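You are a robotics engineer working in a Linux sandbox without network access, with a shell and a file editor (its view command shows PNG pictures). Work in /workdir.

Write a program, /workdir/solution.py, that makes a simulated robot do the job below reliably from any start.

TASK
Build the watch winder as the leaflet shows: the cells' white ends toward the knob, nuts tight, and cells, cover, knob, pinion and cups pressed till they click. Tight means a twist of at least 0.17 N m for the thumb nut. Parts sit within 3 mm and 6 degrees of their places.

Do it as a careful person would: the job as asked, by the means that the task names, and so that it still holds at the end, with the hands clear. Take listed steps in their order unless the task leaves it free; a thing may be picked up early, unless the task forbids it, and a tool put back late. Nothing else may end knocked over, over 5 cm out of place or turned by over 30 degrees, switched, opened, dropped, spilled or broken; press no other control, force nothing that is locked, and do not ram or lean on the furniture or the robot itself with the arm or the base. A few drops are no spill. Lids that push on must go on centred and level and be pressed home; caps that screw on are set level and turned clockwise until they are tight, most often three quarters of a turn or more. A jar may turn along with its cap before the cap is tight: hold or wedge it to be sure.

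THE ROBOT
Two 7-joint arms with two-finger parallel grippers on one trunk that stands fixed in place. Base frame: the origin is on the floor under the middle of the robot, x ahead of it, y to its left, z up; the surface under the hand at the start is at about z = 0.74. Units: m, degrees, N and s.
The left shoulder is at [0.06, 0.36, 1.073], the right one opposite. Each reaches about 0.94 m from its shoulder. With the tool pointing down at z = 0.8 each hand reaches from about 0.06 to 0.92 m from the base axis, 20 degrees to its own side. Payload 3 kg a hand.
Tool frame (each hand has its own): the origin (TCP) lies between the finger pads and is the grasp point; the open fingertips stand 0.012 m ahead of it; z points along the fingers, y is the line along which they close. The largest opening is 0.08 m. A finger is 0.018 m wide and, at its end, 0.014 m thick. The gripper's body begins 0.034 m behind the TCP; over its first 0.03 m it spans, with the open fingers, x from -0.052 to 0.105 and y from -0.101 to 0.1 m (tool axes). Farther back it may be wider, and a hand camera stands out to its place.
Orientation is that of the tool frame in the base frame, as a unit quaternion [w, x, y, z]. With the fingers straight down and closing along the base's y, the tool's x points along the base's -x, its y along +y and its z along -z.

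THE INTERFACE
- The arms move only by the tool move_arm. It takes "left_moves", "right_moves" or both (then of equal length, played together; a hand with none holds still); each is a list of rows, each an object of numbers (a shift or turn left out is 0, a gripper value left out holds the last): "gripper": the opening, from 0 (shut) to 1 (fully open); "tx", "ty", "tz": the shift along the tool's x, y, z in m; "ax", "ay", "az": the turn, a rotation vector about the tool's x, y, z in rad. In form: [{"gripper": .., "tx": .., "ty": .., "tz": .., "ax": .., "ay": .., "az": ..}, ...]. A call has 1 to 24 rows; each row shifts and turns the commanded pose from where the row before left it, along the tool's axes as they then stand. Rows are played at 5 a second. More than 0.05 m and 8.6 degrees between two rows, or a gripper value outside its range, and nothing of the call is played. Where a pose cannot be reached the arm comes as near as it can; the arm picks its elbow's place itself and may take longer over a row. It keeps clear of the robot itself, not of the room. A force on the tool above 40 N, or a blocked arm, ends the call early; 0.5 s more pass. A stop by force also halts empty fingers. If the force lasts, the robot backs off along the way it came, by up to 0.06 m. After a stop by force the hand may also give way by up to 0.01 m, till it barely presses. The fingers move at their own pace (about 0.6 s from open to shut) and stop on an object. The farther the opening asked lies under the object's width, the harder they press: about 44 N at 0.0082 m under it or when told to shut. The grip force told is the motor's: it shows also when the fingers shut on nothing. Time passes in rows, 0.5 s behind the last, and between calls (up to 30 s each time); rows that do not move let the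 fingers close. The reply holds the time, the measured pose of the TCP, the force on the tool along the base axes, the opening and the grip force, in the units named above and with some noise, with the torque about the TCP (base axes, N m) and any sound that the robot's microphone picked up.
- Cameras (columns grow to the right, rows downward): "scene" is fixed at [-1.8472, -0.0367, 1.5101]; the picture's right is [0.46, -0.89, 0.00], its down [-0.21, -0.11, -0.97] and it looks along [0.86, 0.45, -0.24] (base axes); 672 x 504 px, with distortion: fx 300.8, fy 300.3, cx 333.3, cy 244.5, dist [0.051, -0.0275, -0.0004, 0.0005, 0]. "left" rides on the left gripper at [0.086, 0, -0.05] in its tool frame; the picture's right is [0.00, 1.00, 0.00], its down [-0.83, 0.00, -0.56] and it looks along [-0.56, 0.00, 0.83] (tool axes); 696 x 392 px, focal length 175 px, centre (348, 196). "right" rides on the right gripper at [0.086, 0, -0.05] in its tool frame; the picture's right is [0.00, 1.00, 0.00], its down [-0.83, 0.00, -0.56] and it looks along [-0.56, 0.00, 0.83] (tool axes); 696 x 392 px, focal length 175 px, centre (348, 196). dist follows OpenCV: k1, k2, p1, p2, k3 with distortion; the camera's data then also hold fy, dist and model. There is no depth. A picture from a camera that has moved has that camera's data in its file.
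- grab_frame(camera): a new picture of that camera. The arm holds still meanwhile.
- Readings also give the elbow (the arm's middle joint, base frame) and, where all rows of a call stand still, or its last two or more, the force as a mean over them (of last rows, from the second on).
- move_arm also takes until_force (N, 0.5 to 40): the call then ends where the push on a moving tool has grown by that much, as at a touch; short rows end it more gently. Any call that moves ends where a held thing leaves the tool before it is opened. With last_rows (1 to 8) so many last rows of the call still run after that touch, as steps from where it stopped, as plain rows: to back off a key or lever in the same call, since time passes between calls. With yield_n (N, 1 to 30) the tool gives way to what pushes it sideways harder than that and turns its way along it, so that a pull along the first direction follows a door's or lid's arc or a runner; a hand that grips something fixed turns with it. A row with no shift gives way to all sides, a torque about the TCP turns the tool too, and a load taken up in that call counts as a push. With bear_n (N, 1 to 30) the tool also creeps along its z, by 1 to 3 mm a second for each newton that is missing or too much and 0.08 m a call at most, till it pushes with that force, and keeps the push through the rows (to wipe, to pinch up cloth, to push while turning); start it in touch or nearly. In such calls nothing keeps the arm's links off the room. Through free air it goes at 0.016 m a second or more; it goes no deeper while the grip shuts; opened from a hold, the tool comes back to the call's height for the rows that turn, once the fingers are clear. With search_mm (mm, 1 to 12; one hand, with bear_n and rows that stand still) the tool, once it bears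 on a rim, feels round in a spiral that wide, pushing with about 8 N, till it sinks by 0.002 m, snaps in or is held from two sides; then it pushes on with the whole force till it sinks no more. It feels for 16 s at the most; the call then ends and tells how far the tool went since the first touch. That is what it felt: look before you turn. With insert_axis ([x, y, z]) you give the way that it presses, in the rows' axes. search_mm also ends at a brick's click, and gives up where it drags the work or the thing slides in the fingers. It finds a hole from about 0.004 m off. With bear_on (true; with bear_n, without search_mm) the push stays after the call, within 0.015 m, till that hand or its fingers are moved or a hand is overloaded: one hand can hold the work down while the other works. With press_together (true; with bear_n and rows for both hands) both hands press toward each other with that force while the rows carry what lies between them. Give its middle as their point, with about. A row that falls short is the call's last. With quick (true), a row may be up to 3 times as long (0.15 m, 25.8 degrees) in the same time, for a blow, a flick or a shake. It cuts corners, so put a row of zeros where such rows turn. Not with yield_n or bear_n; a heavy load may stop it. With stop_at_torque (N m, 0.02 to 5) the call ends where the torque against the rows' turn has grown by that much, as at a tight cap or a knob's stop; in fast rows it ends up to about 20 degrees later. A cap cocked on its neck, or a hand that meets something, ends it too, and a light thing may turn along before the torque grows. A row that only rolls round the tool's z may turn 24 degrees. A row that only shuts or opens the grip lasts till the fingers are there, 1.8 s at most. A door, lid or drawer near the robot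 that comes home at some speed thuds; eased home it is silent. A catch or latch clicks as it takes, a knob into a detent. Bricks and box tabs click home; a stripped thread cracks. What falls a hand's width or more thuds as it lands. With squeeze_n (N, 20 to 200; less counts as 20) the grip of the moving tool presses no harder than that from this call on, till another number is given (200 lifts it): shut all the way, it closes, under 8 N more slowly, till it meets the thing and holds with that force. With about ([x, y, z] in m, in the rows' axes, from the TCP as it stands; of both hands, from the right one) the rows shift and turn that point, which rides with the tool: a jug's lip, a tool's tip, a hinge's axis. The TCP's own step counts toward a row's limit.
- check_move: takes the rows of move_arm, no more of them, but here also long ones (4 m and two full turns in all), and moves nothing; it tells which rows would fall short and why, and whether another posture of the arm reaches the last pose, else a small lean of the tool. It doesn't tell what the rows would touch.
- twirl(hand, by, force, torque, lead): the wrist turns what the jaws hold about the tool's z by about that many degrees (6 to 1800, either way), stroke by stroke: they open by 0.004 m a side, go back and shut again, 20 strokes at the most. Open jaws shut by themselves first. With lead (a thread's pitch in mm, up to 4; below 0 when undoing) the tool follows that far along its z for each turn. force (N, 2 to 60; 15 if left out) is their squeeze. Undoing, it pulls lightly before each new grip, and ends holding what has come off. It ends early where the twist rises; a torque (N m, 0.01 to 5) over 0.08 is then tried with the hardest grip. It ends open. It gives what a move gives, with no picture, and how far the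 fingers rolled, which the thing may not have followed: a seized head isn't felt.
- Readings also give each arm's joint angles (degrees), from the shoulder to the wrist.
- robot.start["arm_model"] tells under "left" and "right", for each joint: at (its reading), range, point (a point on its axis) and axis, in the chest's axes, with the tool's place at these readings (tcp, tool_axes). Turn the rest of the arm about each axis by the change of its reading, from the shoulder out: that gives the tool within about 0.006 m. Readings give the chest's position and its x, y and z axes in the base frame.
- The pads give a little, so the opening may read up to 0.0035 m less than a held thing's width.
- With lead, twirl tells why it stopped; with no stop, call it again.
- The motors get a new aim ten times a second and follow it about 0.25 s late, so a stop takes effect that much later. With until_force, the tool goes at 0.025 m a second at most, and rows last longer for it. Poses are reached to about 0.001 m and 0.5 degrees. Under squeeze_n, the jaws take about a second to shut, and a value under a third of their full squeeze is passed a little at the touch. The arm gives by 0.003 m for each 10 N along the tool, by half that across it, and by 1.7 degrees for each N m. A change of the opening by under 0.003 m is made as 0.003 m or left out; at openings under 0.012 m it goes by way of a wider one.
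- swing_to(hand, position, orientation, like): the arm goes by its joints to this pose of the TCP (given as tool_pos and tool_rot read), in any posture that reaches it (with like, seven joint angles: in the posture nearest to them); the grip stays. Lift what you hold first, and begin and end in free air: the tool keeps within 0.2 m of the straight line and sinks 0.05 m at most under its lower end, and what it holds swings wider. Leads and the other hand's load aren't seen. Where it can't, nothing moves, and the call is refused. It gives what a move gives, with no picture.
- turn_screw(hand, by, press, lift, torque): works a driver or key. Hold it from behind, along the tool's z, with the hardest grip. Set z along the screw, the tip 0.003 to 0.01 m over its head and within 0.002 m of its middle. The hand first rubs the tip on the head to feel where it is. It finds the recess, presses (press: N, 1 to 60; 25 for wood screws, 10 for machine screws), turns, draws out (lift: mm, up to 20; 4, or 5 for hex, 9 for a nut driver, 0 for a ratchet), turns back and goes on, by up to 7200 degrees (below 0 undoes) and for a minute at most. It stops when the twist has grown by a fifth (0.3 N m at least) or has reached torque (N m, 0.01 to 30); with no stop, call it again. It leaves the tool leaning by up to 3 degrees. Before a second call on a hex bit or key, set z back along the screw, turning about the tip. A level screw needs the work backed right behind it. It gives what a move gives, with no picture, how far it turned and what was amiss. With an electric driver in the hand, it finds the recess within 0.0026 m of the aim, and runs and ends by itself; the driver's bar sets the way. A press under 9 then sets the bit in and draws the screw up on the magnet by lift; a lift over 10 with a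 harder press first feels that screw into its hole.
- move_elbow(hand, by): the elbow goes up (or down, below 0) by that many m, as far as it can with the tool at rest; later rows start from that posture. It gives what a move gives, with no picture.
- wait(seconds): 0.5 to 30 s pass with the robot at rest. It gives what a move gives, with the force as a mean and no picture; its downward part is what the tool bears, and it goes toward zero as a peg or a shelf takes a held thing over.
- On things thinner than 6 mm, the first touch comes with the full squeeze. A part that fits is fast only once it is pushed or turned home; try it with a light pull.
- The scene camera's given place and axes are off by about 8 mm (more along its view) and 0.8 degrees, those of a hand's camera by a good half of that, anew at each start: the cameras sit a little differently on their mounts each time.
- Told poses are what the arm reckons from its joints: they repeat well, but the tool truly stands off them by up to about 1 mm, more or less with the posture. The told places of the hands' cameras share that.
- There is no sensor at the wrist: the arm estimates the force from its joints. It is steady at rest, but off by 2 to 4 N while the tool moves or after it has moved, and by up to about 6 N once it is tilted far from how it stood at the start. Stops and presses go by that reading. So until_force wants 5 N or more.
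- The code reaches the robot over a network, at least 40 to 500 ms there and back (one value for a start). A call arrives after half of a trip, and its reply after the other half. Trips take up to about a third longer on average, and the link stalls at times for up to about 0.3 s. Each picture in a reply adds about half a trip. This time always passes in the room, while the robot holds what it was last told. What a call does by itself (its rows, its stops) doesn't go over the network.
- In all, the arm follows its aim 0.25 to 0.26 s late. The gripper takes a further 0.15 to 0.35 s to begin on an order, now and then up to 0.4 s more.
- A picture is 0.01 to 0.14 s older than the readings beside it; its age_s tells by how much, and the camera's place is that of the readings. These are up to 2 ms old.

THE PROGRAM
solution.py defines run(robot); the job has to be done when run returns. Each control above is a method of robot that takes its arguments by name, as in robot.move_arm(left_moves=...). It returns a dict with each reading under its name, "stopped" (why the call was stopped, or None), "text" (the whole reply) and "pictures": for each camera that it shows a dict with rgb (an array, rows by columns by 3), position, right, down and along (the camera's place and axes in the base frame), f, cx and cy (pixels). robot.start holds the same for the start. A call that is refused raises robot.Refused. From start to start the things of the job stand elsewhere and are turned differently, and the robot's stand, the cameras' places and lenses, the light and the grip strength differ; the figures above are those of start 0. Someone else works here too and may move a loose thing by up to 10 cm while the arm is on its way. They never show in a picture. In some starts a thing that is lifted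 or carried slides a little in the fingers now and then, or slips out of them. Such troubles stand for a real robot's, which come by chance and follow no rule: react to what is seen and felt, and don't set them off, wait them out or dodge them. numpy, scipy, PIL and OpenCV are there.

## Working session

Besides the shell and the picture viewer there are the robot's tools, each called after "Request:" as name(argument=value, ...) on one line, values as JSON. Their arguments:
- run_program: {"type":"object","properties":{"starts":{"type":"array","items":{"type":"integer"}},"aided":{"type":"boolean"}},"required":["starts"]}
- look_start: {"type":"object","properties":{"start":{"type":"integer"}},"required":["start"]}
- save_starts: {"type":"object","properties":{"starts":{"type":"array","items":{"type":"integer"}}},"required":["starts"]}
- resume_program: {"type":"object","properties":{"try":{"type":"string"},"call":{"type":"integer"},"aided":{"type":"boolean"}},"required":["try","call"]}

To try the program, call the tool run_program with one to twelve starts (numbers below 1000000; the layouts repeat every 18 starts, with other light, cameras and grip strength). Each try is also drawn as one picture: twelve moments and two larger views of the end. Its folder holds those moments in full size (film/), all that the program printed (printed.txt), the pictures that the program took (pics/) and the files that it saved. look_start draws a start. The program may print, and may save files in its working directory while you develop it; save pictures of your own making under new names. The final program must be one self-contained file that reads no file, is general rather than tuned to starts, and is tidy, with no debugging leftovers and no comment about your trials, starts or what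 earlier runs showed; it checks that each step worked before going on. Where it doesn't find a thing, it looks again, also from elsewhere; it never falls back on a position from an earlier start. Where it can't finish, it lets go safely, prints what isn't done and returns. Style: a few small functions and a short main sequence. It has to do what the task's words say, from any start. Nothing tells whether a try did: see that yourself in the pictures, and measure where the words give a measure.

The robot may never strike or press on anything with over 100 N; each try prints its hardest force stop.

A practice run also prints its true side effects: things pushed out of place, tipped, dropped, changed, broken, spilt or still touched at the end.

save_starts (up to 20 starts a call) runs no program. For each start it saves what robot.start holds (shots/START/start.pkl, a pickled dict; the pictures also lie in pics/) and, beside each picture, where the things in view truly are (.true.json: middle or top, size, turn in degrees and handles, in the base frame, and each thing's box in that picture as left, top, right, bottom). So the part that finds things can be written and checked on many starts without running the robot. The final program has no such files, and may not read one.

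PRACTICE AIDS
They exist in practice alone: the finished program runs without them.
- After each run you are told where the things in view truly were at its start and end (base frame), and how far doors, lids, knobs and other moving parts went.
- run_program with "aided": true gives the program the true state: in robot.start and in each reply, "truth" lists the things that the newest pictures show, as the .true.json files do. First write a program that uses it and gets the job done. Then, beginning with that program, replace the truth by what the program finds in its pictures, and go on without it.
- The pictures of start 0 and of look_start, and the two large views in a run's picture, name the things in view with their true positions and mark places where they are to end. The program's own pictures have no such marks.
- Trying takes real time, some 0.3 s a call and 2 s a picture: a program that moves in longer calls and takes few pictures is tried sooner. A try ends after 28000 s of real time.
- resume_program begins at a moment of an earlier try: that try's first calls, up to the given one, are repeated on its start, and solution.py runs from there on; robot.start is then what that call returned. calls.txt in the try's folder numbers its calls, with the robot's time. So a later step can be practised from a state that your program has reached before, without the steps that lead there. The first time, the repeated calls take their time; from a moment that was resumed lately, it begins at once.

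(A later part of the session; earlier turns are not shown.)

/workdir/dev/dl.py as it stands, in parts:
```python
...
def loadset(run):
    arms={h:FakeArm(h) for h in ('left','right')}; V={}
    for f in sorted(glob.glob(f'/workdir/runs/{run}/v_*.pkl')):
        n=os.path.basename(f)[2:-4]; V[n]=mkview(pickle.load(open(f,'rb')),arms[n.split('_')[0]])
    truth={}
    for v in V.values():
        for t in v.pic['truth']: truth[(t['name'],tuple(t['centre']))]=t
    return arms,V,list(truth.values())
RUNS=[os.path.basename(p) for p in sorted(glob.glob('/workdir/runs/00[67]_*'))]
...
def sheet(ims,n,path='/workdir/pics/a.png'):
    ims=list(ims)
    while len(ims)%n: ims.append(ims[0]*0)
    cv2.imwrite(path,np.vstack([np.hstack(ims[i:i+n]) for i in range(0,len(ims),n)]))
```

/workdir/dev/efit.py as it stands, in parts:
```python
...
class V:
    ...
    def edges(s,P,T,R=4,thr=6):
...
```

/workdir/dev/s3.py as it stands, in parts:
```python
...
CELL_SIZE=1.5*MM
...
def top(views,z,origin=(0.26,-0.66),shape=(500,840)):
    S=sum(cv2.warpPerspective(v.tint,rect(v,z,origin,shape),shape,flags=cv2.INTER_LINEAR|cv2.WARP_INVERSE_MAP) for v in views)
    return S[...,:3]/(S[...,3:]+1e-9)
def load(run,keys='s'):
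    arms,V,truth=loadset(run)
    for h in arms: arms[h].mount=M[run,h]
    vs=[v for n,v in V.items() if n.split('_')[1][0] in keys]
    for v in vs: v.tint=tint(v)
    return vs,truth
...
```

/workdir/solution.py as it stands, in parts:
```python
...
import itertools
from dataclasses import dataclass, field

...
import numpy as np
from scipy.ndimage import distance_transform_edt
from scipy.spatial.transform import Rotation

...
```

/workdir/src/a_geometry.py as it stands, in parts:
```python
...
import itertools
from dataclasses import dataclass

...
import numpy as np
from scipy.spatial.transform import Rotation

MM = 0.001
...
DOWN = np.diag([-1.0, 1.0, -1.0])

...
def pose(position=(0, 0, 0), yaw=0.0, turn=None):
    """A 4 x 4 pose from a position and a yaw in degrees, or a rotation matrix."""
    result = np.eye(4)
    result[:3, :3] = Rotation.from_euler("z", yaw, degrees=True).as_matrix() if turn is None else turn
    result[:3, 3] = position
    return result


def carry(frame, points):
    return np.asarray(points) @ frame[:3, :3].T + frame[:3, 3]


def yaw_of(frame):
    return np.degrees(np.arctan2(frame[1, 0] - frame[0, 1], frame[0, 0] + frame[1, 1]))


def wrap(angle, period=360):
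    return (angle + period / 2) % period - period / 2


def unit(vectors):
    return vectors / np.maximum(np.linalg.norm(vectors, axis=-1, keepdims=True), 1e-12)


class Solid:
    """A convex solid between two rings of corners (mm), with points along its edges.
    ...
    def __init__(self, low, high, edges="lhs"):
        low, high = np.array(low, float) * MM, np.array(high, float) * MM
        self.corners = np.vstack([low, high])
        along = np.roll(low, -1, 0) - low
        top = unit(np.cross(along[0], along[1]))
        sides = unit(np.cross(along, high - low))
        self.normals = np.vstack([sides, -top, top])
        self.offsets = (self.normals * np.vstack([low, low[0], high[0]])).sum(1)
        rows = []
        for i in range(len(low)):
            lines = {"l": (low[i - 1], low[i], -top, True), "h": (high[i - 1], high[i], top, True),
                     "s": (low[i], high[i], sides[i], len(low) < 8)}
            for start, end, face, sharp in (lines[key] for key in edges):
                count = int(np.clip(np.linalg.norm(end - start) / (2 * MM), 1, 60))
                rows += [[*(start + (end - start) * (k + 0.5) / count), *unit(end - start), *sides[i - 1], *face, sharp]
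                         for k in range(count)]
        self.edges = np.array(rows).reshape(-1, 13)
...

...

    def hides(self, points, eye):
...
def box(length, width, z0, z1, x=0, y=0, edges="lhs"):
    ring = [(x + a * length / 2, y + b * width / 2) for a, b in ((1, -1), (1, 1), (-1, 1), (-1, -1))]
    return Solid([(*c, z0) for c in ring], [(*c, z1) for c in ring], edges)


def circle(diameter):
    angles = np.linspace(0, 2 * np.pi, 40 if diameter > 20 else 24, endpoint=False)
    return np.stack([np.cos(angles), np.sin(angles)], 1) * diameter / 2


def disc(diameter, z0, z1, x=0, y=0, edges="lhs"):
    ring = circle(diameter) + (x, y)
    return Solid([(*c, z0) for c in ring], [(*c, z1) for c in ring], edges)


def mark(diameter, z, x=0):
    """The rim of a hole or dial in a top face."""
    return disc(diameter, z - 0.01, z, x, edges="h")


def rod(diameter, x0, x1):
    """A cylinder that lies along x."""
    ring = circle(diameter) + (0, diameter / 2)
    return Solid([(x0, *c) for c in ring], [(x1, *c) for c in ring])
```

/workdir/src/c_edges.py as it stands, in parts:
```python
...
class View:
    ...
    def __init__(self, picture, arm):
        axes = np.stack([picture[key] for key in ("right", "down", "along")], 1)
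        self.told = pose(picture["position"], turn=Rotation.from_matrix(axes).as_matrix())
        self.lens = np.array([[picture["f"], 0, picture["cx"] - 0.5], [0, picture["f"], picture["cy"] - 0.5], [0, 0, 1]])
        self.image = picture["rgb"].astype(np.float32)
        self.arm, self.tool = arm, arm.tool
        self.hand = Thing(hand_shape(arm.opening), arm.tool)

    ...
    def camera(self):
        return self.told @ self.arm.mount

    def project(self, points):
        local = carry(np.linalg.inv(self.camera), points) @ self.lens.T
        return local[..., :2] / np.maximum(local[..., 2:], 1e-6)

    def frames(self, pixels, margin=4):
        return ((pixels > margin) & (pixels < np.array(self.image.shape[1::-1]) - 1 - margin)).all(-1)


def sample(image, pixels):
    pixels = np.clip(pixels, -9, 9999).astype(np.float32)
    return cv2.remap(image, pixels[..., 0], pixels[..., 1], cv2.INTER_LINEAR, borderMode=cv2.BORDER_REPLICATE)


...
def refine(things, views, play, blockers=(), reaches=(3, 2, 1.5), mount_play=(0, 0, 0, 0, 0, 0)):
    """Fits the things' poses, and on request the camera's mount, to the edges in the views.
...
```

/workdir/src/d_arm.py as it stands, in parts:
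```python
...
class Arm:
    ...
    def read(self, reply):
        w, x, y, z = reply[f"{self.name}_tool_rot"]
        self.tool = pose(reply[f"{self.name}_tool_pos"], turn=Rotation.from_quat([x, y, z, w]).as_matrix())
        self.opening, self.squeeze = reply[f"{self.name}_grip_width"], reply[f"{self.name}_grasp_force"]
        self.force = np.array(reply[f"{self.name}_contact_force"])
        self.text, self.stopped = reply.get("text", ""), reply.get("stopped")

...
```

```bash
cd /workdir && python3 - <<'EOF'
import re
a=open('src/a_geometry.py').read()
a=a.replace('''MM = 0.001
''','''MM = 0.001
TABLE = 0.74
''').replace("from dataclasses import dataclass, field","from dataclasses import dataclass").replace("from scipy.ndimage import distance_transform_edt\n","")
a=a.replace('''        self.edges = np.array(rows).reshape(-1, 13)
''','''        self.edges = np.array(rows).reshape(-1, 13)
        lines = zip([*low, *high, *low], [*np.roll(low, 1, 0), *np.roll(high, 1, 0), *high])
        self.cloud = np.vstack([np.linspace(a, b, int(np.linalg.norm(b - a) / (10 * MM)) + 1, False) for a, b in lines])

    def holds(self, points, margin):
        return (points @ self.normals.T < self.offsets + margin).all(1).any()
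''')
open('src/a_geometry.py','w').write(a)
EOF
cat > src/b_parts.py <<'EOF'


# ---------------------------------------------------------------- the things of the job

@dataclass(eq=False)
class Kind:
    """A shape, its colours from above, the turn after which it repeats (0: round) and the TCP's height in a grasp."""

    name: str
    solids: list
    patches: list = ()
    period: int = 0
    grip: float = 0

    def __post_init__(self):
        self.edges = np.vstack([solid.edges for solid in self.solids])
        self.corners = np.vstack([solid.corners for solid in self.solids])
        self.cloud = np.vstack([solid.cloud for solid in self.solids])
        self.size = np.linalg.norm(self.corners, axis=1).max()
        self.height = self.corners[:, 2].max()


@dataclass(eq=False)
class Thing:
    kind: Kind
    pose: np.ndarray

    @property
    def place(self):
        return self.pose[:3, 3]

    def hides(self, points, eye):
        inverse = np.linalg.inv(self.pose)
        points, eye = carry(inverse, points), carry(inverse, eye)
        hidden = np.zeros(len(points), bool)
        if (np.linalg.norm(np.cross(unit(eye - points), eye), axis=1) < self.kind.size).any():
            for solid in self.kind.solids:
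                hidden |= solid.hides(points, eye)
        return hidden

    def touches(self, other, margin):
        for outer, inner in ((self, other), (other, self)):
            points = carry(np.linalg.inv(outer.pose) @ inner.pose, inner.kind.cloud)
            points = points[np.linalg.norm(points, axis=1) < outer.kind.size + margin]
            if len(points) and any(solid.holds(points, margin) for solid in outer.kind.solids):
                return True
        return False


def hand_shape(opening):
    solids = [box(70, 210, -100, -33, edges="")]
    for side in (1, -1):
        inner = opening / MM / 2
        rings = [[(x * wide, side * (inner + reach * (side * y + 1) / 2), z) for x, y in ((1, -1), (1, 1), (-1, 1), (-1, -1))]
                 for wide, reach, z in ((13, 32, -34), (11, 16, 14))]
        solids.append(Solid(*rings, edges=""))
    return Kind("hand", solids)


def mirrored(make):
    return [make(side) for side in (1, -1)]


# Colours beside the table's, as logarithms: red over green, green over blue, lightness.
DARK, BLACK, STEEL, CREAM = (0.15, 0.1, -0.9), (0.1, 0.1, -1.2), (0.14, 0.11, 0.25), (0.17, 0.18, 0.3)
GOLD, BROWN, WOOD, WINE = (0.35, 0.82, -0.15), (0.48, 0.34, -0.53), (0.4, 0.48, -0.1), (0.68, 0.04, -0.86)
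RED, GREEN, BLUE = (0.95, 0.27, -0.3), (-0.38, 0.4, -0.36), (-0.09, -0.41, -0.7)

BASE = Kind("base", [box(223.9, 110, 3.7, 21.7),
                     *mirrored(lambda s: disc(6, 22, 70, 98 * s, 20, "")),
                     *mirrored(lambda s: disc(14, 22, 36, 52 * s, 20, "")),
                     *mirrored(lambda s: disc(6, 36, 58, 52 * s, 20, "")),
                     *mirrored(lambda s: disc(6, 22, 45, 17.5 * s, 20, "")),
                     *mirrored(lambda s: box(4, 21, 22, 36, 57 * s, -38, "")),
                     box(6, 21, 22, 36, 0, -38, ""), box(110, 21, 22, 24, 0, -38, ""), disc(6, 22, 32, 86, -38, "")],
            [(DARK, box(224, 110, 0, 22)), ((0.1, 0.1, -0.2), box(116, 21, 0, 22, 0, -38))], 360, 24)
CELL = Kind("cell", [rod(13.7, -24.5, 12.5), rod(13.7, 12.5, 24.3)],
            [(GREEN, box(49, 14, 0, 8)), (CREAM, box(12, 14, 0, 8, 18.5))], 360, 13)
COVER = Kind("cover", [box(124.8, 28.3, 0, 20.3)], [(BROWN, box(125, 28, 0, 20))], 180, 20)
KNOB = Kind("knob", [disc(24, 0, 12), disc(22, 12, 16, edges="h")], [(STEEL, disc(23, 0, 16))], 0, 18)
MOTOR = Kind("motor", [box(20, 24, 0, 23, edges=""), box(20, 24, 23, 25, edges="h"), disc(3, 25, 38, edges="")],
             [(RED, box(20, 24, 0, 25))], 180, 30)
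PINION = Kind("pinion", [disc(16.4, 0, 8), disc(12, 8, 14, edges="hs"), mark(3, 14)], [(RED, disc(16, 0, 10))], 0, 13.5)
SMALL_GEAR = Kind("small gear", [disc(20, 0, 5), disc(12, 5, 13, edges="hs"), mark(4, 13)],
                  [(CREAM, disc(18, 0, 9)), ((0.15, 0.15, -0.2), disc(4, 0, 9))], 0, 18)
LARGE_GEAR = Kind("large gear", [disc(48.6, 0, 5), disc(15.3, 5, 23, edges="s"), disc(9.6, 23, 32, edges="hs")],
                  [(GOLD, disc(48, 0, 5))], 0, 22)
SPACER = Kind("spacer", [disc(16, 0, 29), mark(7.7, 29)], [(STEEL, disc(16, 0, 29)), (BLACK, disc(7.7, 0, 29))], 0, 27)
BRIDGE = Kind("bridge", [box(215.8, 31.7, 0, 6), box(60.4, 18.4, 5.99, 6, edges="h"),
                         *mirrored(lambda s: mark(7.4, 6, 98 * s)), *mirrored(lambda s: mark(17.7, 6, 52 * s))],
              [(GOLD, box(216, 32, 0, 20)), (BROWN, box(60, 18, 0, 20))], 180, 8)
NUT = Kind("thumb nut", [disc(23.8, 4, 13), disc(12, 0, 4, edges=""), mark(6.2, 13)],
           [(GOLD, disc(24, 0, 13)), (DARK, disc(6, 0, 13))], 0, 14)
CUP = Kind("cup", [disc(57.8, 2, 27), mark(53, 27)], [(WINE, disc(58, 0, 20))], 0, 24)
WATCH = [disc(51.7, 0, 23), disc(44, 23, 26, edges=""), disc(38, 26, 37, edges="h"), mark(34.4, 37)]
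GOLD_WATCH = Kind("gold watch", WATCH, [((0.2, 0.35, 0.05), disc(50, 0, 33)), (CREAM, disc(33, 0, 33))], 0, 30)
SILVER_WATCH = Kind("silver watch", WATCH, [((0.17, 0.18, 0), disc(50, 0, 35)), (BLUE, disc(33, 0, 35))], 0, 30)
CELL_REST = Kind("cell rest", [box(132, 36, 0, 12)], [(WOOD, box(132, 34, 0, 8))], 180)
EOF
cat > dev/s5.py <<'EOF'
from s3 import *
import sys
GRID=CELL_SIZE
WT=np.array([1,1,0.5],np.float32)
def template(kind,yaw,rim=5):
    half=int(max(np.linalg.norm(s.corners[:,:2],axis=1).max() for _,s in kind.patches)/GRID)+rim+1
    im=np.zeros((4*(2*half+1),)*2+(4,),np.float32)
    for tint,s in kind.patches:
        c=carry(pose(yaw=yaw),s.corners)[:,:2]/GRID*4+4*half+1.5
        cv2.fillConvexPoly(im,cv2.convexHull(np.round(c*16).astype(np.int32)),(*tint,1),shift=4)
    im=cv2.resize(im,None,fx=.25,fy=.25,interpolation=cv2.INTER_AREA)
    mask=(cv2.distanceTransform((im[...,3]<0.5).astype(np.uint8),cv2.DIST_L2,3)<=rim).astype(np.float32)
    return im[...,:3]*WT,mask
def scores(kind,T):
    T=T*WT; E=(T*T).sum(2); best=np.full(E.shape,-1.,np.float32); Y=np.zeros(E.shape)
    step=np.degrees(4*MM/kind.size*2)
    for yaw in (np.arange(0,kind.period,step) if kind.period else [0]):
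        t,m=template(kind,yaw)
        s=2*sum(cv2.filter2D(T[...,c],-1,t[...,c]) for c in range(3))/((t*t).sum()+cv2.filter2D(E,-1,m))
        Y[s>best]=yaw; best=np.maximum(best,s)
    return best,Y
KINDS=[(BASE,1,'winder base'),(BRIDGE,1,'brass bridge'),(COVER,1,'cell cover'),(CELL_REST,1,''),(CUP,2,''),(LARGE_GEAR,2,'large gear'),(SILVER_WATCH,1,'silver watch'),(GOLD_WATCH,1,'gold watch'),(CELL,2,'cell'),(MOTOR,1,'motor'),(NUT,2,'thumb nut'),(PINION,1,'red pinion'),(SPACER,2,'spacer'),(SMALL_GEAR,2,'small gear'),(KNOB,1,'')]
if __name__=='__main__':
  R={k:[] for k,_,_ in KINDS}; t0=time.time()
  for run in RUNS:
    vs,truth=load(run)
    for kind,n,name in KINDS:
        T=top(vs,0.74+kind.patches[0][1].corners[-1,2]); S,Y=scores(kind,T); out=[]
        for i in range(n+1):
            r,c=np.unravel_index(S.argmax(),S.shape); p=np.array([0.26+c*GRID,-0.66+r*GRID]); s=S[r,c]
            near=min(truth,key=lambda t:np.linalg.norm(p-t['centre'][:2])); d=np.linalg.norm(p-near['centre'][:2])*1000
            tag=('ok%.0f'%d+('/%.0f'%wrap(Y[r,c]-near['yaw'],kind.period) if kind.period else '') if near['name']==name else near['name'][:7]) if d<25 else '?'
            out.append(f'{s:.2f}{tag}'); cv2.circle(S,(int(c),int(r)),int(kind.size/GRID),-1,-1)
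        R[kind].append(' '.join(out))
  for k in R: print(k.name,' | '.join(R[k]))
  print(time.time()-t0)
EOF
cd dev && sed -i "s/'gold watch':WATCH,'silver watch':WATCH/'gold watch':GOLD_WATCH,'silver watch':SILVER_WATCH/" cal2.py && python3 s5.py
```

```text
base 0.91ok0/1 0.74? | 0.84ok1/-1 0.77? | 0.83ok1/-1 0.77? | 0.87ok8/3 0.65? | 0.89ok2/2 0.81? | 0.82ok5/-0 0.78? | 0.89ok9/-179 0.70? | 0.85ok1/2 0.72? | 0.93ok2/-1 0.75? | 0.95ok1/-0 0.75? | 0.92ok2/2 0.76? | 0.94ok4/1 0.75?
bridge 0.84ok2/1 0.72? | 0.81ok2/-2 0.73? | 0.88ok3/0 0.75? | 0.80ok3/-2 0.73? | 0.85ok3/1 0.78? | 0.87ok4/-2 0.75? | 0.84ok2/2 0.68? | 0.86ok0/1 0.71? | 0.87ok1/0 0.73? | 0.87ok1/1 0.74? | 0.81ok3/2 0.77? | 0.86ok2/1 0.71?
cover 0.87ok3/5 0.84? | 0.91ok2/2 0.84? | 0.92ok2/-2 0.88? | 0.91? 0.90? | 0.89ok0/1 0.84? | 0.84? 0.84? | 0.92? 0.85ok0/2 | 0.91ok1/-4 0.89? | 0.95ok3/0 0.86? | 0.95ok1/-1 0.84? | 0.89ok1/2 0.85? | 0.88ok1/-3 0.87?
cell rest 0.94? 0.80? | 0.94? 0.83? | 0.94? 0.81cell co | 0.90? 0.74? | 0.93? 0.79? | 0.91? 0.77? | 0.90? 0.78? | 0.94? 0.80? | 0.90? 0.81? | 0.90? 0.82? | 0.93? 0.80? | 0.91? 0.82?
cup 0.94watch c 0.93? 0.72? | 0.86? 0.84watch c 0.72? | 0.86? 0.81watch c 0.73? | 0.94watch c 0.86? 0.69? | 0.90? 0.89? 0.72? | 0.90watch c 0.89watch c 0.76? | 0.94? 0.90? 0.72? | 0.93watch c 0.92watch c 0.72? | 0.88watch c 0.83? 0.77? | 0.90? 0.81? 0.71? | 0.93watch c 0.82? 0.73? | 0.95? 0.86? 0.76?
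large gear 0.95ok1 0.90ok1 0.81? | 0.94ok1 0.93ok1 0.81? | 0.95ok1 0.94ok2 0.83? | 0.94ok1 0.92ok1 0.79? | 0.97ok1 0.95ok1 0.83? | 0.92ok2 0.91ok1 0.85? | 0.94ok0 0.86ok1 0.81? | 0.96ok1 0.95ok2 0.84? | 0.94ok1 0.91ok1 0.83? | 0.92ok0 0.91ok1 0.83? | 0.94ok2 0.92ok1 0.80? | 0.96ok1 0.95ok1 0.84?
silver watch 0.69ok2 0.32? | 0.81ok0 0.33winder  | 0.82ok2 0.35? | 0.77ok2 0.36? | 0.81ok0 0.33? | 0.78ok1 0.33? | 0.71ok2 0.33? | 0.33? 0.32winder  | 0.65ok4 0.35? | 0.82ok1 0.32winder  | 0.79ok2 0.32? | 0.58ok1 0.35?
gold watch 0.80ok0 0.70? | 0.72? 0.71? | 0.79ok1 0.75? | 0.76? 0.75? | 0.76? 0.73? | 0.74? 0.74? | 0.79ok1 0.78? | 0.78ok1 0.77? | 0.81ok0 0.72? | 0.71? 0.71? | 0.74? 0.72? | 0.85ok3 0.72?
cell 0.90ok1/-2 0.86ok1/6 0.64? | 0.90ok2/6 0.87ok1/-6 0.63? | 0.93ok2/-1 0.92ok1/-1 0.62? | 0.90ok3/3 0.89ok4/-8 0.62? | 0.92ok2/1 0.89ok2/-7 0.61? | 0.92ok1/2 0.89ok2/-5 0.67? | 0.91ok2/-4 0.87ok2/-8 0.60? | 0.93ok1/3 0.89ok1/9 0.62? | 0.91ok3/6 0.90ok4/4 0.62? | 0.86ok3/6 0.85ok1/-1 0.63? | 0.88ok1/-6 0.86ok1/-7 0.64? | 0.92ok6/3 0.86ok5/-8 0.60?
motor 0.95ok1/4 0.74? | 0.95ok1/1 0.68? | 0.94ok1/5 0.68? | 0.95ok1/2 0.69? | 0.94ok1/1 0.67? | 0.95ok1/1 0.72? | 0.93ok1/4 0.67? | 0.94ok1/0 0.70? | 0.94ok1/-5 0.74? | 0.96ok1/-2 0.73red pin | 0.93ok3/2 0.72? | 0.95ok1/6 0.72red pin
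thumb nut 0.90? 0.88ok3 0.72? | 0.93? 0.88ok3 0.71? | 0.88ok1 0.85ok2 0.74? | 0.87ok2 0.86ok3 0.75? | 0.88? 0.87ok3 0.72? | 0.90ok1 0.72ok1 0.71? | 0.89? 0.87ok2 0.72? | 0.88ok1 0.84ok1 0.74gold wa | 0.89ok1 0.82ok0 0.74? | 0.93? 0.90ok2 0.73? | 0.87ok1 0.87? 0.71? | 0.87? 0.85ok2 0.74?
pinion 0.89ok2 0.79motor | 0.90ok1 0.70motor | 0.95ok1 0.75motor | 0.94ok1 0.75motor | 0.93ok1 0.64motor | 0.92ok1 0.68motor | 0.90ok0 0.68motor | 0.94ok1 0.68motor | 0.88ok1 0.66motor | 0.83ok2 0.65motor | 0.87ok2 0.67motor | 0.88ok3 0.79motor
spacer 0.79ok1 0.77ok1 0.39? | 0.71ok0 0.62ok1 0.38small g | 0.74ok1 0.51ok1 0.42? | 0.78ok1 0.76ok1 0.51small g | 0.66ok2 0.62ok1 0.43? | 0.73ok0 0.70ok0 0.41? | 0.69ok2 0.61ok1 0.43? | 0.62ok1 0.55ok1 0.44? | 0.67ok1 0.63ok1 0.44? | 0.79ok1 0.74ok1 0.42red pin | 0.75ok0 0.72ok1 0.43? | 0.75ok0 0.73ok1 0.46small g
small gear 0.77ok2 0.76? 0.74ok3 | 0.91ok1 0.75? 0.73ok1 | 0.91ok1 0.87ok1 0.69? | 0.87ok1 0.80ok1 0.67? | 0.85ok1 0.84ok1 0.65? | 0.77ok1 0.75ok2 0.74? | 0.86ok1 0.82ok2 0.65spacer | 0.81ok2 0.80ok1 0.77speed k | 0.91ok2 0.83ok1 0.73? | 0.81ok2 0.77ok1 0.75? | 0.84ok1 0.74ok0 0.64? | 0.88ok1 0.75? 0.71ok6
knob 0.82? 0.79small g | 0.83? 0.81small g | 0.85small g 0.84small g | 0.79small g 0.77? | 0.81small g 0.79small g | 0.84? 0.73small g | 0.87small g 0.80small g | 0.88speed k 0.88small g | 0.81? 0.80small g | 0.81? 0.81small g | 0.76small g 0.73? | 0.82? 0.80small g
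386.2028386592865
```

```bash
cd /workdir && python3 - <<'EOF'
a=open('src/c_edges.py').read()
a=a.replace('self.image = picture["rgb"].astype(np.float32)','self.image = picture["rgb"]')
a=a.replace('''    return cv2.remap(image, pixels[..., 0], pixels[..., 1], cv2.INTER_LINEAR, borderMode=cv2.BORDER_REPLICATE)''','''    return np.float32(cv2.remap(image, pixels[..., 0], pixels[..., 1], cv2.INTER_LINEAR, borderMode=cv2.BORDER_REPLICATE))''')
open('src/c_edges.py','w').write(a)
a=open('src/b_parts.py').read()
a=a.replace("(-0.09, -0.41, -0.7)","(-0.03, -0.25, -0.5)")
open('src/b_parts.py','w').write(a)
EOF
cat > src/c_search.py <<'EOF'


# ---------------------------------------------------------------- finding by colour

class Chart:
    """Views laid over each other as if seen from straight above, in colours relative to the table's."""

    def __init__(self, views, low=(0.24, -0.7), high=(1.1, 0.62), screens=()):
        self.views, self.low, self.high = views, np.array(low), np.array(high)
        self.layers = [self.layer(view, screens) for view in views]

    @staticmethod
    def layer(view, screens):
        """The view's colours times their weights, and the weights: highest straight under the camera."""
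        eye = view.camera[:3, 3]
        pixels = np.indices(view.image.shape[:2])[::-1].transpose(1, 2, 0)
        rays = unit(np.insert(pixels, 2, 1, 2) @ np.linalg.inv(view.lens).T @ view.camera[:3, :3].T)
        weight = np.float32(np.clip(-rays[..., 2], 0, 1) ** 10 / (eye[2] - TABLE) ** 2)
        for thing in (view.hand, *screens):
            for solid in thing.kind.solids:
                points = carry(thing.pose, solid.cloud)
                points = points[(points - eye) @ view.camera[:3, 2] > 0.01]
                if len(points):
                    cv2.fillConvexPoly(weight, cv2.convexHull(np.int32(view.project(points))), 0)
        spots = view.project(list(itertools.product(np.arange(0.5, 0.85, 0.01), np.arange(-0.55, 0.5, 0.01), [TABLE])))
        spots = spots[np.argsort(-sample(weight, spots[None])[0] * view.frames(spots))[:1200]]
        colour = np.log(np.float32(view.image) + 8)
        colour = (colour - np.median(sample(colour, spots[None])[0], 0)) @ np.float32([[1, 0, 1 / 6], [-1, 1, 1 / 6], [0, -1, 1 / 6]])
        return np.dstack([colour * weight[..., None], weight])

    def colours(self, height, grid):
        plane = np.array([[grid, 0, self.low[0]], [0, grid, self.low[1]], [0, 0, TABLE + height], [0, 0, 1]])
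        total = sum(cv2.warpPerspective(layer, view.lens @ np.linalg.inv(view.camera)[:3] @ plane,
                                        np.int32((self.high - self.low) / grid), flags=cv2.INTER_LINEAR | cv2.WARP_INVERSE_MAP)
                    for view, layer in zip(self.views, self.layers))
        return np.where(total[..., 3:] > 0, total[..., :3] / (total[..., 3:] + 1e-20), 1)

    def matches(self, kind, claimed, count):
        """The best places for a kind outside the claimed things, as scores and things."""
        grid, height = max(1.5 * MM, kind.size / 28), kind.patches[0][1].corners[-1, 2]
        colours = self.colours(height, grid)
        energy, bare = (colours ** 2).sum(2), bareness(colours)
        yaws = np.arange(0, kind.period or 1, np.degrees(5 * grid / kind.size) / 2)
        best, turn = np.zeros((2, *energy.shape), np.float32)
        for yaw in yaws:
            paint, near, around = template(kind, yaw, grid)
            overlap = sum(cv2.filter2D(colours[..., c], -1, paint[..., c]) for c in range(3))
            score = 2 * overlap / ((paint ** 2).sum() + cv2.filter2D(energy, -1, near))
            score *= np.clip(cv2.filter2D(bare, -1, around / around.sum()) / 0.6, 0, 1)
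            turn[score > best], best = yaw, np.maximum(best, score)
        found = []
        for _ in range(count):
            for thing in claimed:
                cv2.fillConvexPoly(best, cv2.convexHull(np.int32((carry(thing.pose, thing.kind.corners)[:, :2] - self.low) / grid)), 0)
            row, column = np.unravel_index(best.argmax(), best.shape)
            claimed = [Thing(kind, pose((*(self.low + grid * np.array([column, row])), TABLE + max(0, height - kind.height)), turn[row, column]))]
            found.append((best[row, column], claimed[0]))
        return found


def bareness(colours):
    """How much each colour is that of the table, in light or shadow."""
    return np.exp(-((colours ** 2).sum(-1) / 0.2 ** 2) ** 2)


def template(kind, yaw, grid):
    """A kind's colours from above, a mask of it with a narrow rim, and a mask of a ring around it."""
    half = int((kind.size + 10 * MM) / grid) + 1
    paint = np.zeros((8 * half + 4, 8 * half + 4, 4), np.float32)
    for (red, green, lightness), solid in kind.patches:
        corners = carry(pose(yaw=yaw), solid.corners)[:, :2] / grid * 4 + 4 * half + 1.5
        cv2.fillConvexPoly(paint, cv2.convexHull(np.int32(corners * 16)), (red, green, lightness / 2, 1), shift=4)
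    paint = cv2.resize(paint, None, fx=0.25, fy=0.25, interpolation=cv2.INTER_AREA)
    distance = cv2.distanceTransform(np.uint8(paint[..., 3] < 0.5), cv2.DIST_L2, 3)
    return paint[..., :3], np.float32(distance <= 4), np.float32((distance > 1.5) & (distance <= 6))
EOF
cat > dev/s6.py <<'EOF'
from cal2 import *
import sys
M=pickle.load(open('mounts.pkl','rb'))
KINDS=[(BASE,1,'winder base'),(BRIDGE,1,'brass bridge'),(COVER,1,'cell cover'),(CELL_REST,1,''),(CUP,2,'watch cup'),(LARGE_GEAR,2,'large gear'),(GOLD_WATCH,1,'gold watch'),(SILVER_WATCH,1,'silver watch'),(CELL,2,'cell'),(MOTOR,1,'motor'),(NUT,2,'thumb nut'),(PINION,1,'red pinion'),(SPACER,2,'spacer'),(SMALL_GEAR,2,'small gear'),(KNOB,1,'speed knob')]
def load(run,keys='s'):
    arms,V,truth=loadset(run)
    for h in arms: arms[h].mount=M[run,h]
    return [v for n,v in V.items() if n.split('_')[1][0] in keys],truth
if __name__=='__main__':
  R={k:[] for k,_,_ in KINDS}; t0=time.time()
  for run in RUNS:
    vs,truth=load(run); ch=Chart(vs); claimed=[]
    for kind,n,name in KINDS:
        out=[]; F=ch.matches(kind,claimed,n+1)
        for s,t in F:
            p=t.place[:2].copy(); y=yaw_of(t.pose)
            near=min(truth,key=lambda t:np.linalg.norm(p-t['centre'][:2])); d=np.linalg.norm(p-near['centre'][:2])*1000
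            tag=('ok%.0f'%d+('/%.0f'%wrap(y-near['yaw'],kind.period) if kind.period else '') if near['name']==name else near['name'][:7]) if d<25 else '?'
            if kind in(SMALL_GEAR,KNOB,SPACER):
                w=sorted(vs,key=lambda v:np.linalg.norm(v.camera[:3,3]-t.place)+1-v.frames(v.project(t.place),15))[:2]
                tag+='(%.2f)'%refine([t],w,(2,2,.01,.01,.01,.01))
            out.append(f'{s:.2f}{tag}')
        if kind not in(SMALL_GEAR,): claimed+=[t for s,t in F[:n]]
        R[kind].append(' '.join(out))
  for k in R: print(k.name,' | '.join(R[k]))
  print(time.time()-t0)
EOF
cd dev && python3 s6.py
```

```text
base 0.90ok2/1 0.68? | 0.83ok2/-1 0.60? | 0.79ok6/5 0.55? | 0.86ok9/-0 0.63? | 0.89ok3/3 0.61? | 0.81ok6/-1 0.63? | 0.90ok5/1 0.64? | 0.85ok3/-1 0.62? | 0.92ok1/0 0.63? | 0.94ok0/-1 0.58? | 0.91ok4/1 0.68? | 0.94ok2/-0 0.61?
bridge 0.68? 0.65ok10/1 | 0.69? 0.61? | 0.87ok3/0 0.74? | 0.79ok1/-2 0.72? | 0.75? 0.68ok9/-6 | 0.85ok3/2 0.74? | 0.84ok2/-1 0.65? | 0.85ok1/1 0.64? | 0.87ok2/0 0.72? | 0.84ok3/-2 0.71? | 0.74? 0.64? | 0.85ok4/1 0.74?
cover 0.87ok3/2 0.72? | 0.93ok1/0 0.70? | 0.92ok2/-2 0.90? | 0.90? 0.88ok1/0 | 0.88ok0/-3 0.63? | 0.91? 0.91? | 0.92? 0.86ok2/2 | 0.92ok1/2 0.89? | 0.95ok0/-1 0.84? | 0.95ok3/1 0.83? | 0.89ok3/0 0.65ok18/15 | 0.91? 0.91?
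cell rest 0.83? 0.69? | 0.84? 0.65? | 0.94? 0.71? | 0.72cell co 0.68? | 0.72? 0.71? | 0.91? 0.68? | 0.74cell co 0.69? | 0.95? 0.72? | 0.90? 0.69? | 0.89? 0.69? | 0.74? 0.69? | 0.90? 0.71?
cup 0.94ok2 0.93? 0.61? | 0.81? 0.74ok14 0.72? | 0.87? 0.74ok22 0.69ok11 | 0.94ok2 0.87? 0.63? | 0.81? 0.79? 0.71? | 0.85ok6 0.81ok14 0.80ok17 | 0.94? 0.90? 0.62? | 0.93ok2 0.92ok1 0.62? | 0.79? 0.78ok7 0.68ok25 | 0.78? 0.69? 0.68? | 0.93ok1 0.80? 0.68? | 0.96? 0.87? 0.76?
large gear 0.95ok1 0.91ok2 0.73? | 0.94ok0 0.94ok1 0.77gold wa | 0.95ok1 0.95ok1 0.76? | 0.94ok1 0.92ok2 0.71gold wa | 0.97ok0 0.95ok1 0.66? | 0.92ok1 0.91ok2 0.71? | 0.94ok0 0.86ok1 0.62gold wa | 0.96ok1 0.95ok1 0.77gold wa | 0.94ok1 0.91ok1 0.72gold wa | 0.92ok1 0.91ok2 0.65gold wa | 0.94ok1 0.92ok1 0.75? | 0.96ok1 0.95ok0 0.61gold wa
gold watch 0.82ok1 0.64? | 0.69? 0.67? | 0.80ok1 0.65? | 0.62ok2 0.61? | 0.71ok5 0.68? | 0.67? 0.64? | 0.80ok1 0.72? | 0.79ok1 0.63? | 0.82ok1 0.65? | 0.68ok1 0.62? | 0.71? 0.66ok1 | 0.85ok3 0.63?
silver watch 0.74ok1 0.35? | 0.79ok2 0.37? | 0.75ok3 0.34? | 0.76ok1 0.39? | 0.79ok1 0.35? | 0.79ok1 0.39? | 0.67ok3 0.38? | 0.35? 0.35? | 0.71ok4 0.35? | 0.79ok0 0.33? | 0.71ok1 0.34? | 0.67ok2 0.36?
cell 0.91ok2/-1 0.89ok1/-1 0.68? | 0.94ok1/-2 0.90ok2/3 0.67ok19/156 | 0.94ok1/4 0.92ok1/0 0.67ok7/27 | 0.92ok3/-3 0.91ok2/-4 0.69ok16/-157 | 0.92ok3/4 0.92ok3/1 0.68ok7/-30 | 0.92ok0/-1 0.91ok1/-1 0.70? | 0.91ok1/-2 0.89ok3/-4 0.68ok14/-148 | 0.94ok1/4 0.91ok1/4 0.68ok15/157 | 0.94ok3/-2 0.91ok3/1 0.67? | 0.86ok4/-2 0.85ok1/-2 0.69ok8/29 | 0.91ok1/3 0.89ok0/1 0.67? | 0.94ok5/-1 0.89ok3/-3 0.68ok8/-24
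motor 0.94ok0/2 0.69red pin | 0.95ok1/1 0.62thumb n | 0.93ok2/4 0.60ok12/4 | 0.96ok1/2 0.63thumb n | 0.94ok1/2 0.58ok10/19 | 0.94ok1/-3 0.65red pin | 0.95ok1/-2 0.59? | 0.95ok1/1 0.63thumb n | 0.94ok1/2 0.70red pin | 0.96ok0/-3 0.73red pin | 0.94ok2/-2 0.62red pin | 0.96ok1/2 0.72red pin
thumb nut 0.90? 0.88ok3 0.56? | 0.92? 0.88ok3 0.56? | 0.88ok2 0.81ok1 0.61? | 0.87ok3 0.86ok2 0.63? | 0.89? 0.87ok4 0.61? | 0.90ok1 0.72ok2 0.60? | 0.89? 0.88ok1 0.54? | 0.88ok1 0.85ok1 0.56? | 0.89ok0 0.82ok1 0.59? | 0.93? 0.90ok2 0.55? | 0.87ok1 0.87? 0.56? | 0.87? 0.85ok3 0.59?
pinion 0.89ok3 0.59ok5 | 0.90ok0 0.59ok8 | 0.95ok1 0.57? | 0.94ok1 0.51motor | 0.93ok0 0.58motor | 0.91ok1 0.60? | 0.90ok1 0.58motor | 0.93ok1 0.58ok7 | 0.88ok1 0.60ok6 | 0.84ok1 0.59ok9 | 0.88ok1 0.58ok9 | 0.87ok2 0.60ok5
spacer 0.78ok1(0.88) 0.77ok1(0.82) 0.41?(0.28) | 0.74ok1(0.93) 0.63ok0(0.92) 0.38?(0.15) | 0.73ok0(0.80) 0.51ok1(0.80) 0.43?(0.03) | 0.81ok1(0.97) 0.78ok0(0.86) 0.49small g(0.31) | 0.66ok1(0.84) 0.65ok0(0.86) 0.45?(0.06) | 0.73ok1(0.86) 0.72ok1(0.93) 0.43?(0.06) | 0.67ok2(0.86) 0.64ok0(0.72) 0.45?(0.04) | 0.64ok0(0.87) 0.56ok1(0.92) 0.45?(0.05) | 0.70ok2(0.85) 0.62ok2(0.83) 0.46?(0.20) | 0.83ok1(0.81) 0.79ok2(0.91) 0.48?(0.11) | 0.76ok1(0.87) 0.75ok1(0.86) 0.45?(0.04) | 0.77ok1(0.88) 0.75ok1(0.76) 0.47small g(0.27)
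small gear 0.78ok3(0.91) 0.78?(0.28) 0.74ok4(0.87) | 0.91ok1(0.87) 0.78?(0.30) 0.75ok1(0.88) | 0.91ok1(0.74) 0.88ok1(0.82) 0.74?(0.30) | 0.86ok2(0.84) 0.79ok2(0.92) 0.68?(0.36) | 0.86ok2(0.88) 0.84ok2(0.82) 0.69?(0.32) | 0.78ok1(0.88) 0.77?(0.35) 0.76ok2(0.90) | 0.86ok1(0.83) 0.82ok2(0.86) 0.65?(0.18) | 0.81ok2(0.82) 0.81ok1(0.84) 0.80speed k(0.19) | 0.89ok2(0.85) 0.83ok2(0.88) 0.74?(0.30) | 0.81ok3(0.92) 0.80ok1(0.71) 0.77?(0.25) | 0.84ok1(0.84) 0.76ok0(0.77) 0.67?(0.26) | 0.88ok2(0.87) 0.77?(0.32) 0.74ok6(0.55)
knob 0.86?(0.72) 0.79small g(0.33) | 0.85?(0.84) 0.81small g(0.30) | 0.86small g(0.23) 0.85small g(0.29) | 0.79small g(0.33) 0.77?(0.77) | 0.84small g(0.35) 0.80small g(0.31) | 0.87?(0.70) 0.74small g(0.35) | 0.87small g(0.34) 0.80small g(0.34) | 0.91ok1(0.60) 0.89small g(0.39) | 0.82small g(0.34) 0.81small g(0.30) | 0.84?(0.77) 0.79small g(0.38) | 0.75?(0.71) 0.73small g(0.30) | 0.85?(0.70) 0.80small g(0.30)
341.62518191337585
```

```bash
cd /workdir && cat >> src/b_parts.py <<'EOF'
LEAFLET = Kind("leaflet", [Solid([(193, -210, 0), (193, 210, 0), (0, 210, 0), (0, -210, 0)],
                                 [(97, -210, 265), (97, 210, 265), (96, 210, 265), (96, -210, 265)])])
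EOF
cat > src/c_search.py <<'EOF'


# ---------------------------------------------------------------- finding by colour

class Chart:
    """Views laid over each other as if seen from straight above, in colours relative to the table's."""

    def __init__(self, views, screens=(), low=(0.24, -0.72), high=(1.2, 0.64)):
        self.views, self.low, self.high = views, np.array(low), np.array(high)
        self.layers = [weighted_colours(view, screens) for view in views]

    def colours(self, height, grid):
        plane = np.array([[grid, 0, self.low[0]], [0, grid, self.low[1]], [0, 0, TABLE + height], [0, 0, 1]])
        total = sum(cv2.warpPerspective(layer, view.lens @ np.linalg.inv(view.camera)[:3] @ plane,
                                        np.int32((self.high - self.low) / grid), flags=cv2.INTER_LINEAR | cv2.WARP_INVERSE_MAP)
                    for view, layer in zip(self.views, self.layers))
        return total[..., :3] / (total[..., 3:] + 1e-12), total[..., 3] > 0

    def table(self, grid=3 * MM):
        """The outline of the table top, and the leaflet: it stands where the bare top ends nearest."""
        colours, seen = self.colours(0, grid)
        bare = cv2.morphologyEx(np.uint8(seen & (np.linalg.norm(colours[..., :2], axis=2) < 0.14)), cv2.MORPH_OPEN, np.ones((5, 5)))
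        rim = max(cv2.findContours(bare, cv2.RETR_EXTERNAL, cv2.CHAIN_APPROX_NONE)[0], key=cv2.contourArea)[:, 0]
        ends = np.array([(rim[rim[:, 1] == row, 0].max(), row) for row in np.unique(rim[:, 1])]) * grid + self.low
        rows = int(0.42 / grid)
        foot = ends[np.convolve(ends[:, 0], np.ones(rows), "valid").argmin():][:rows]
        slope, offset = siegelslopes(foot[:, 0], foot[:, 1])
        middle = foot[:, 1].mean()
        leaflet = Thing(LEAFLET, pose((offset + slope * middle, middle, TABLE), -np.degrees(np.arctan(slope))))
        return np.float32(cv2.convexHull(rim)[:, 0] * grid + self.low), leaflet

    def matches(self, kind, table, claimed, count):
        """The best places for a kind on the table outside the claimed things, as scores and things."""
        grid, height = max(1.5 * MM, kind.size / 28), kind.patches[0][1].corners[-1, 2]
        colours = self.colours(height, grid)[0]
        colours *= cv2.fillConvexPoly(np.zeros_like(colours), np.int32((table - self.low) / grid), (1, 1, 1))
        planes, energy = cv2.split(colours), (colours ** 2).sum(2)
        best, turn = np.zeros((2, *energy.shape), np.float32)
        for yaw in np.arange(0, kind.period or 1, np.degrees(2.5 * grid / kind.size)):
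            paint, mask = template(kind, yaw, grid)
            overlap = sum(cv2.filter2D(plane, -1, paint[..., c]) for c, plane in enumerate(planes))
            score = 2 * overlap / ((paint ** 2).sum() + cv2.filter2D(energy, -1, mask))
            turn[score > best], best = yaw, np.maximum(best, score)
        for _ in range(count):
            for thing in claimed:
                hull = cv2.convexHull(np.int32((carry(thing.pose, thing.kind.corners)[:, :2] - self.low) / grid))
                cv2.polylines(cv2.fillConvexPoly(best, hull, 0), [hull], True, 0, int(np.ptp(kind.corners[:, 1]) * 0.8 / grid))
            row, column = np.unravel_index(best.argmax(), best.shape)
            place = *(self.low + grid * np.array([column, row])), TABLE + max(0, height - kind.height)
            claimed = [Thing(kind, pose(place, turn[row, column]))]
            yield best[row, column], claimed[0]

    def find(self, kind, table, claimed, count):
        """Up to so many things of a kind that match by their colours and by their edges."""
        rated = []
        for score, thing in list(self.matches(kind, table, claimed, count + 3)):
            views = sorted(self.views, key=lambda view: np.linalg.norm(view.camera[:3, 3] - thing.place)
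                           - view.frames(view.project(thing.place), 20))[:2]
            agreement = refine([thing], views, (3, 3, 0, 0, 0, 4 * bool(kind.period)), reaches=(4, 3, 2, 1.5))
            rated.append((score * agreement, thing, score, agreement))
        return sorted(rated, key=lambda pair: -pair[0])


def weighted_colours(view, screens):
    """A view's colours times their weights, and the weights: highest straight under the camera."""
    eye = view.camera[:3, 3]
    pixels = np.indices(view.image.shape[:2])[::-1].transpose(1, 2, 0)
    rays = unit(np.insert(pixels, 2, 1, 2) @ (view.camera[:3, :3] @ np.linalg.inv(view.lens)).T)
    weight = np.float32(np.clip(-rays[..., 2], 0, 1) ** 10 / (eye[2] - TABLE) ** 2)
    for thing in (view.hand, *screens):
        for solid in thing.kind.solids:
            points = carry(thing.pose, solid.cloud)
            points = points[(points - eye) @ view.camera[:3, 2] > 0.01]
            if len(points):
                cv2.fillConvexPoly(weight, cv2.convexHull(np.int32(view.project(points))), 0)
    spots = view.project(list(itertools.product(np.arange(0.5, 0.85, 0.01), np.arange(-0.55, 0.5, 0.01), [TABLE])))
    spots = spots[np.argsort(-sample(weight, spots[None])[0] * view.frames(spots))[:1200]]
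    colours = np.log(np.float32(view.image) + 8)
    colours -= np.median(sample(colours, spots[None])[0], 0)
    return np.dstack([colours @ np.float32([[1, 0, 1 / 6], [-1, 1, 1 / 6], [0, -1, 1 / 6]]) * weight[..., None], weight])


def template(kind, yaw, grid):
    """A kind's colours from above, and a mask of it with a narrow rim."""
    half = int(kind.size / grid) + 5
    paint = np.zeros((8 * half + 4, 8 * half + 4, 4), np.float32)
    for (red, green, lightness), solid in kind.patches:
        corners = carry(pose(yaw=yaw), solid.corners)[:, :2] / grid * 4 + 4 * half + 1.5
        cv2.fillConvexPoly(paint, cv2.convexHull(np.int32(corners * 16)), (red, green, lightness / 2, 1), shift=4)
    paint = cv2.resize(paint, None, fx=0.25, fy=0.25, interpolation=cv2.INTER_AREA)
    return paint[..., :3], np.float32(cv2.distanceTransform(np.uint8(paint[..., 3] < 0.5), cv2.DIST_L2, 3) <= 4)
EOF
sed -i 's/^from scipy.spatial.transform import Rotation/&\nfrom scipy.stats import siegelslopes/' src/a_geometry.py
cat > dev/s6.py <<'EOF'
from cal2 import *
import sys
M=pickle.load(open('mounts.pkl','rb'))
KINDS=[(BASE,1,'winder base'),(BRIDGE,1,'brass bridge'),(COVER,1,'cell cover'),(CELL_REST,1,''),(CUP,2,'watch cup'),(LARGE_GEAR,2,'large gear'),(GOLD_WATCH,1,'gold watch'),(SILVER_WATCH,1,'silver watch'),(CELL,2,'cell'),(MOTOR,1,'motor'),(NUT,2,'thumb nut'),(PINION,1,'red pinion'),(SPACER,2,'spacer'),(SMALL_GEAR,2,'small gear'),(KNOB,1,'speed knob')]
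def load(run,keys='s'):
    arms,V,truth=loadset(run)
    for h in arms: arms[h].mount=M[run,h]
    return [v for n,v in V.items() if n.split('_')[1][0] in keys],truth
def draw(ch,table,things,g=0.002):
    a=ch.colours(0.012,g)[0]*[1,1,2]
    l=np.stack([a[...,2]+(2*a[...,0]+a[...,1])/3,a[...,2]+(-a[...,0]+a[...,1])/3,a[...,2]-(a[...,0]+2*a[...,1])/3],-1)
    im=np.ascontiguousarray(np.clip(np.exp(l)*120,0,255).astype(np.uint8)[...,::-1])
    cv2.polylines(im,[np.int32((table-ch.low)/g)],True,(255,0,0))
    for t in things:
        cv2.polylines(im,[cv2.convexHull(np.int32((carry(t.pose,t.kind.corners)[:,:2]-ch.low)/g+0.5))],True,(0,255,0))
        cv2.putText(im,t.kind.name[:7],np.int32((t.place[:2]-ch.low)/g+[8,-8]),0,0.35,(255,255,255))
    return im
def main(runs):
  R={k:[] for k,_,_ in KINDS}; t0=time.time(); ims=[]
  for run in runs:
    vs,truth=load(run); table,leaf=Chart(vs).table(); ch=Chart(vs,[leaf]); claimed=[leaf]
    for kind,n,name in KINDS:
        out=[]; F=ch.find(kind,table,claimed,n)
        for _,t,s,a in F[:n+1]:
            p=t.place[:2].copy(); y=yaw_of(t.pose)
            near=min(truth,key=lambda t:np.linalg.norm(p-t['centre'][:2])); d=np.linalg.norm(p-near['centre'][:2])*1000
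            tag=('ok%.0f'%d+('/%.0f'%wrap(y-near['yaw'],kind.period) if kind.period else '') if near['name']==name else near['name'][:4]) if d<25 else '?'
            out.append(f'{s*100:.0f},{a*100:.0f}{tag}')
        claimed+=[f[1] for f in F[:n]]
        R[kind].append(' '.join(out))
    ims.append(draw(ch,table,claimed)); pickle.dump((table,[(t.kind.name,t.pose) for t in claimed]),open(f'lay_{run[9:]}.pkl','wb'))
  for k in R: print(k.name,' | '.join(R[k]))
  print(time.time()-t0); sheet(ims,4)
if __name__=='__main__':
  if len(sys.argv)>1:
    import cProfile,pstats; cProfile.run('main(RUNS[:1])','p.out'); pstats.Stats('p.out').sort_stats('tottime').print_stats(8)
  else: main(RUNS)
EOF
cd dev && python3 s6.py p | tail -18 | cut -c1-150
```

```text
Sun Jan  3 06:52:55 2027    p.out

         591894 function calls (591876 primitive calls) in 30.058 seconds

   Ordered by: internal time
   List reduced from 398 to 8 due to restriction <8>

   ncalls  tottime  percall  cumtime  percall filename:lineno(function)
     1072   24.288    0.023   24.288    0.023 {filter2D}
      136    0.971    0.007    0.971    0.007 {warpPerspective}
       81    0.606    0.007   27.159    0.335 SRC:358(matches)
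      797    0.558    0.001   20.111    0.025 {built-in method builtins.sum}
    15994    0.457    0.000    0.457    0.000 {method 'reduce' of 'numpy.ufunc' objects}
       16    0.328    0.021    0.712    0.045 SRC:390(weighted_colours)
     3392    0.197    0.000    0.316    0.000 SRC:74(hides)
       17    0.169    0.010    1.422    0.084 SRC:338(colours)
```

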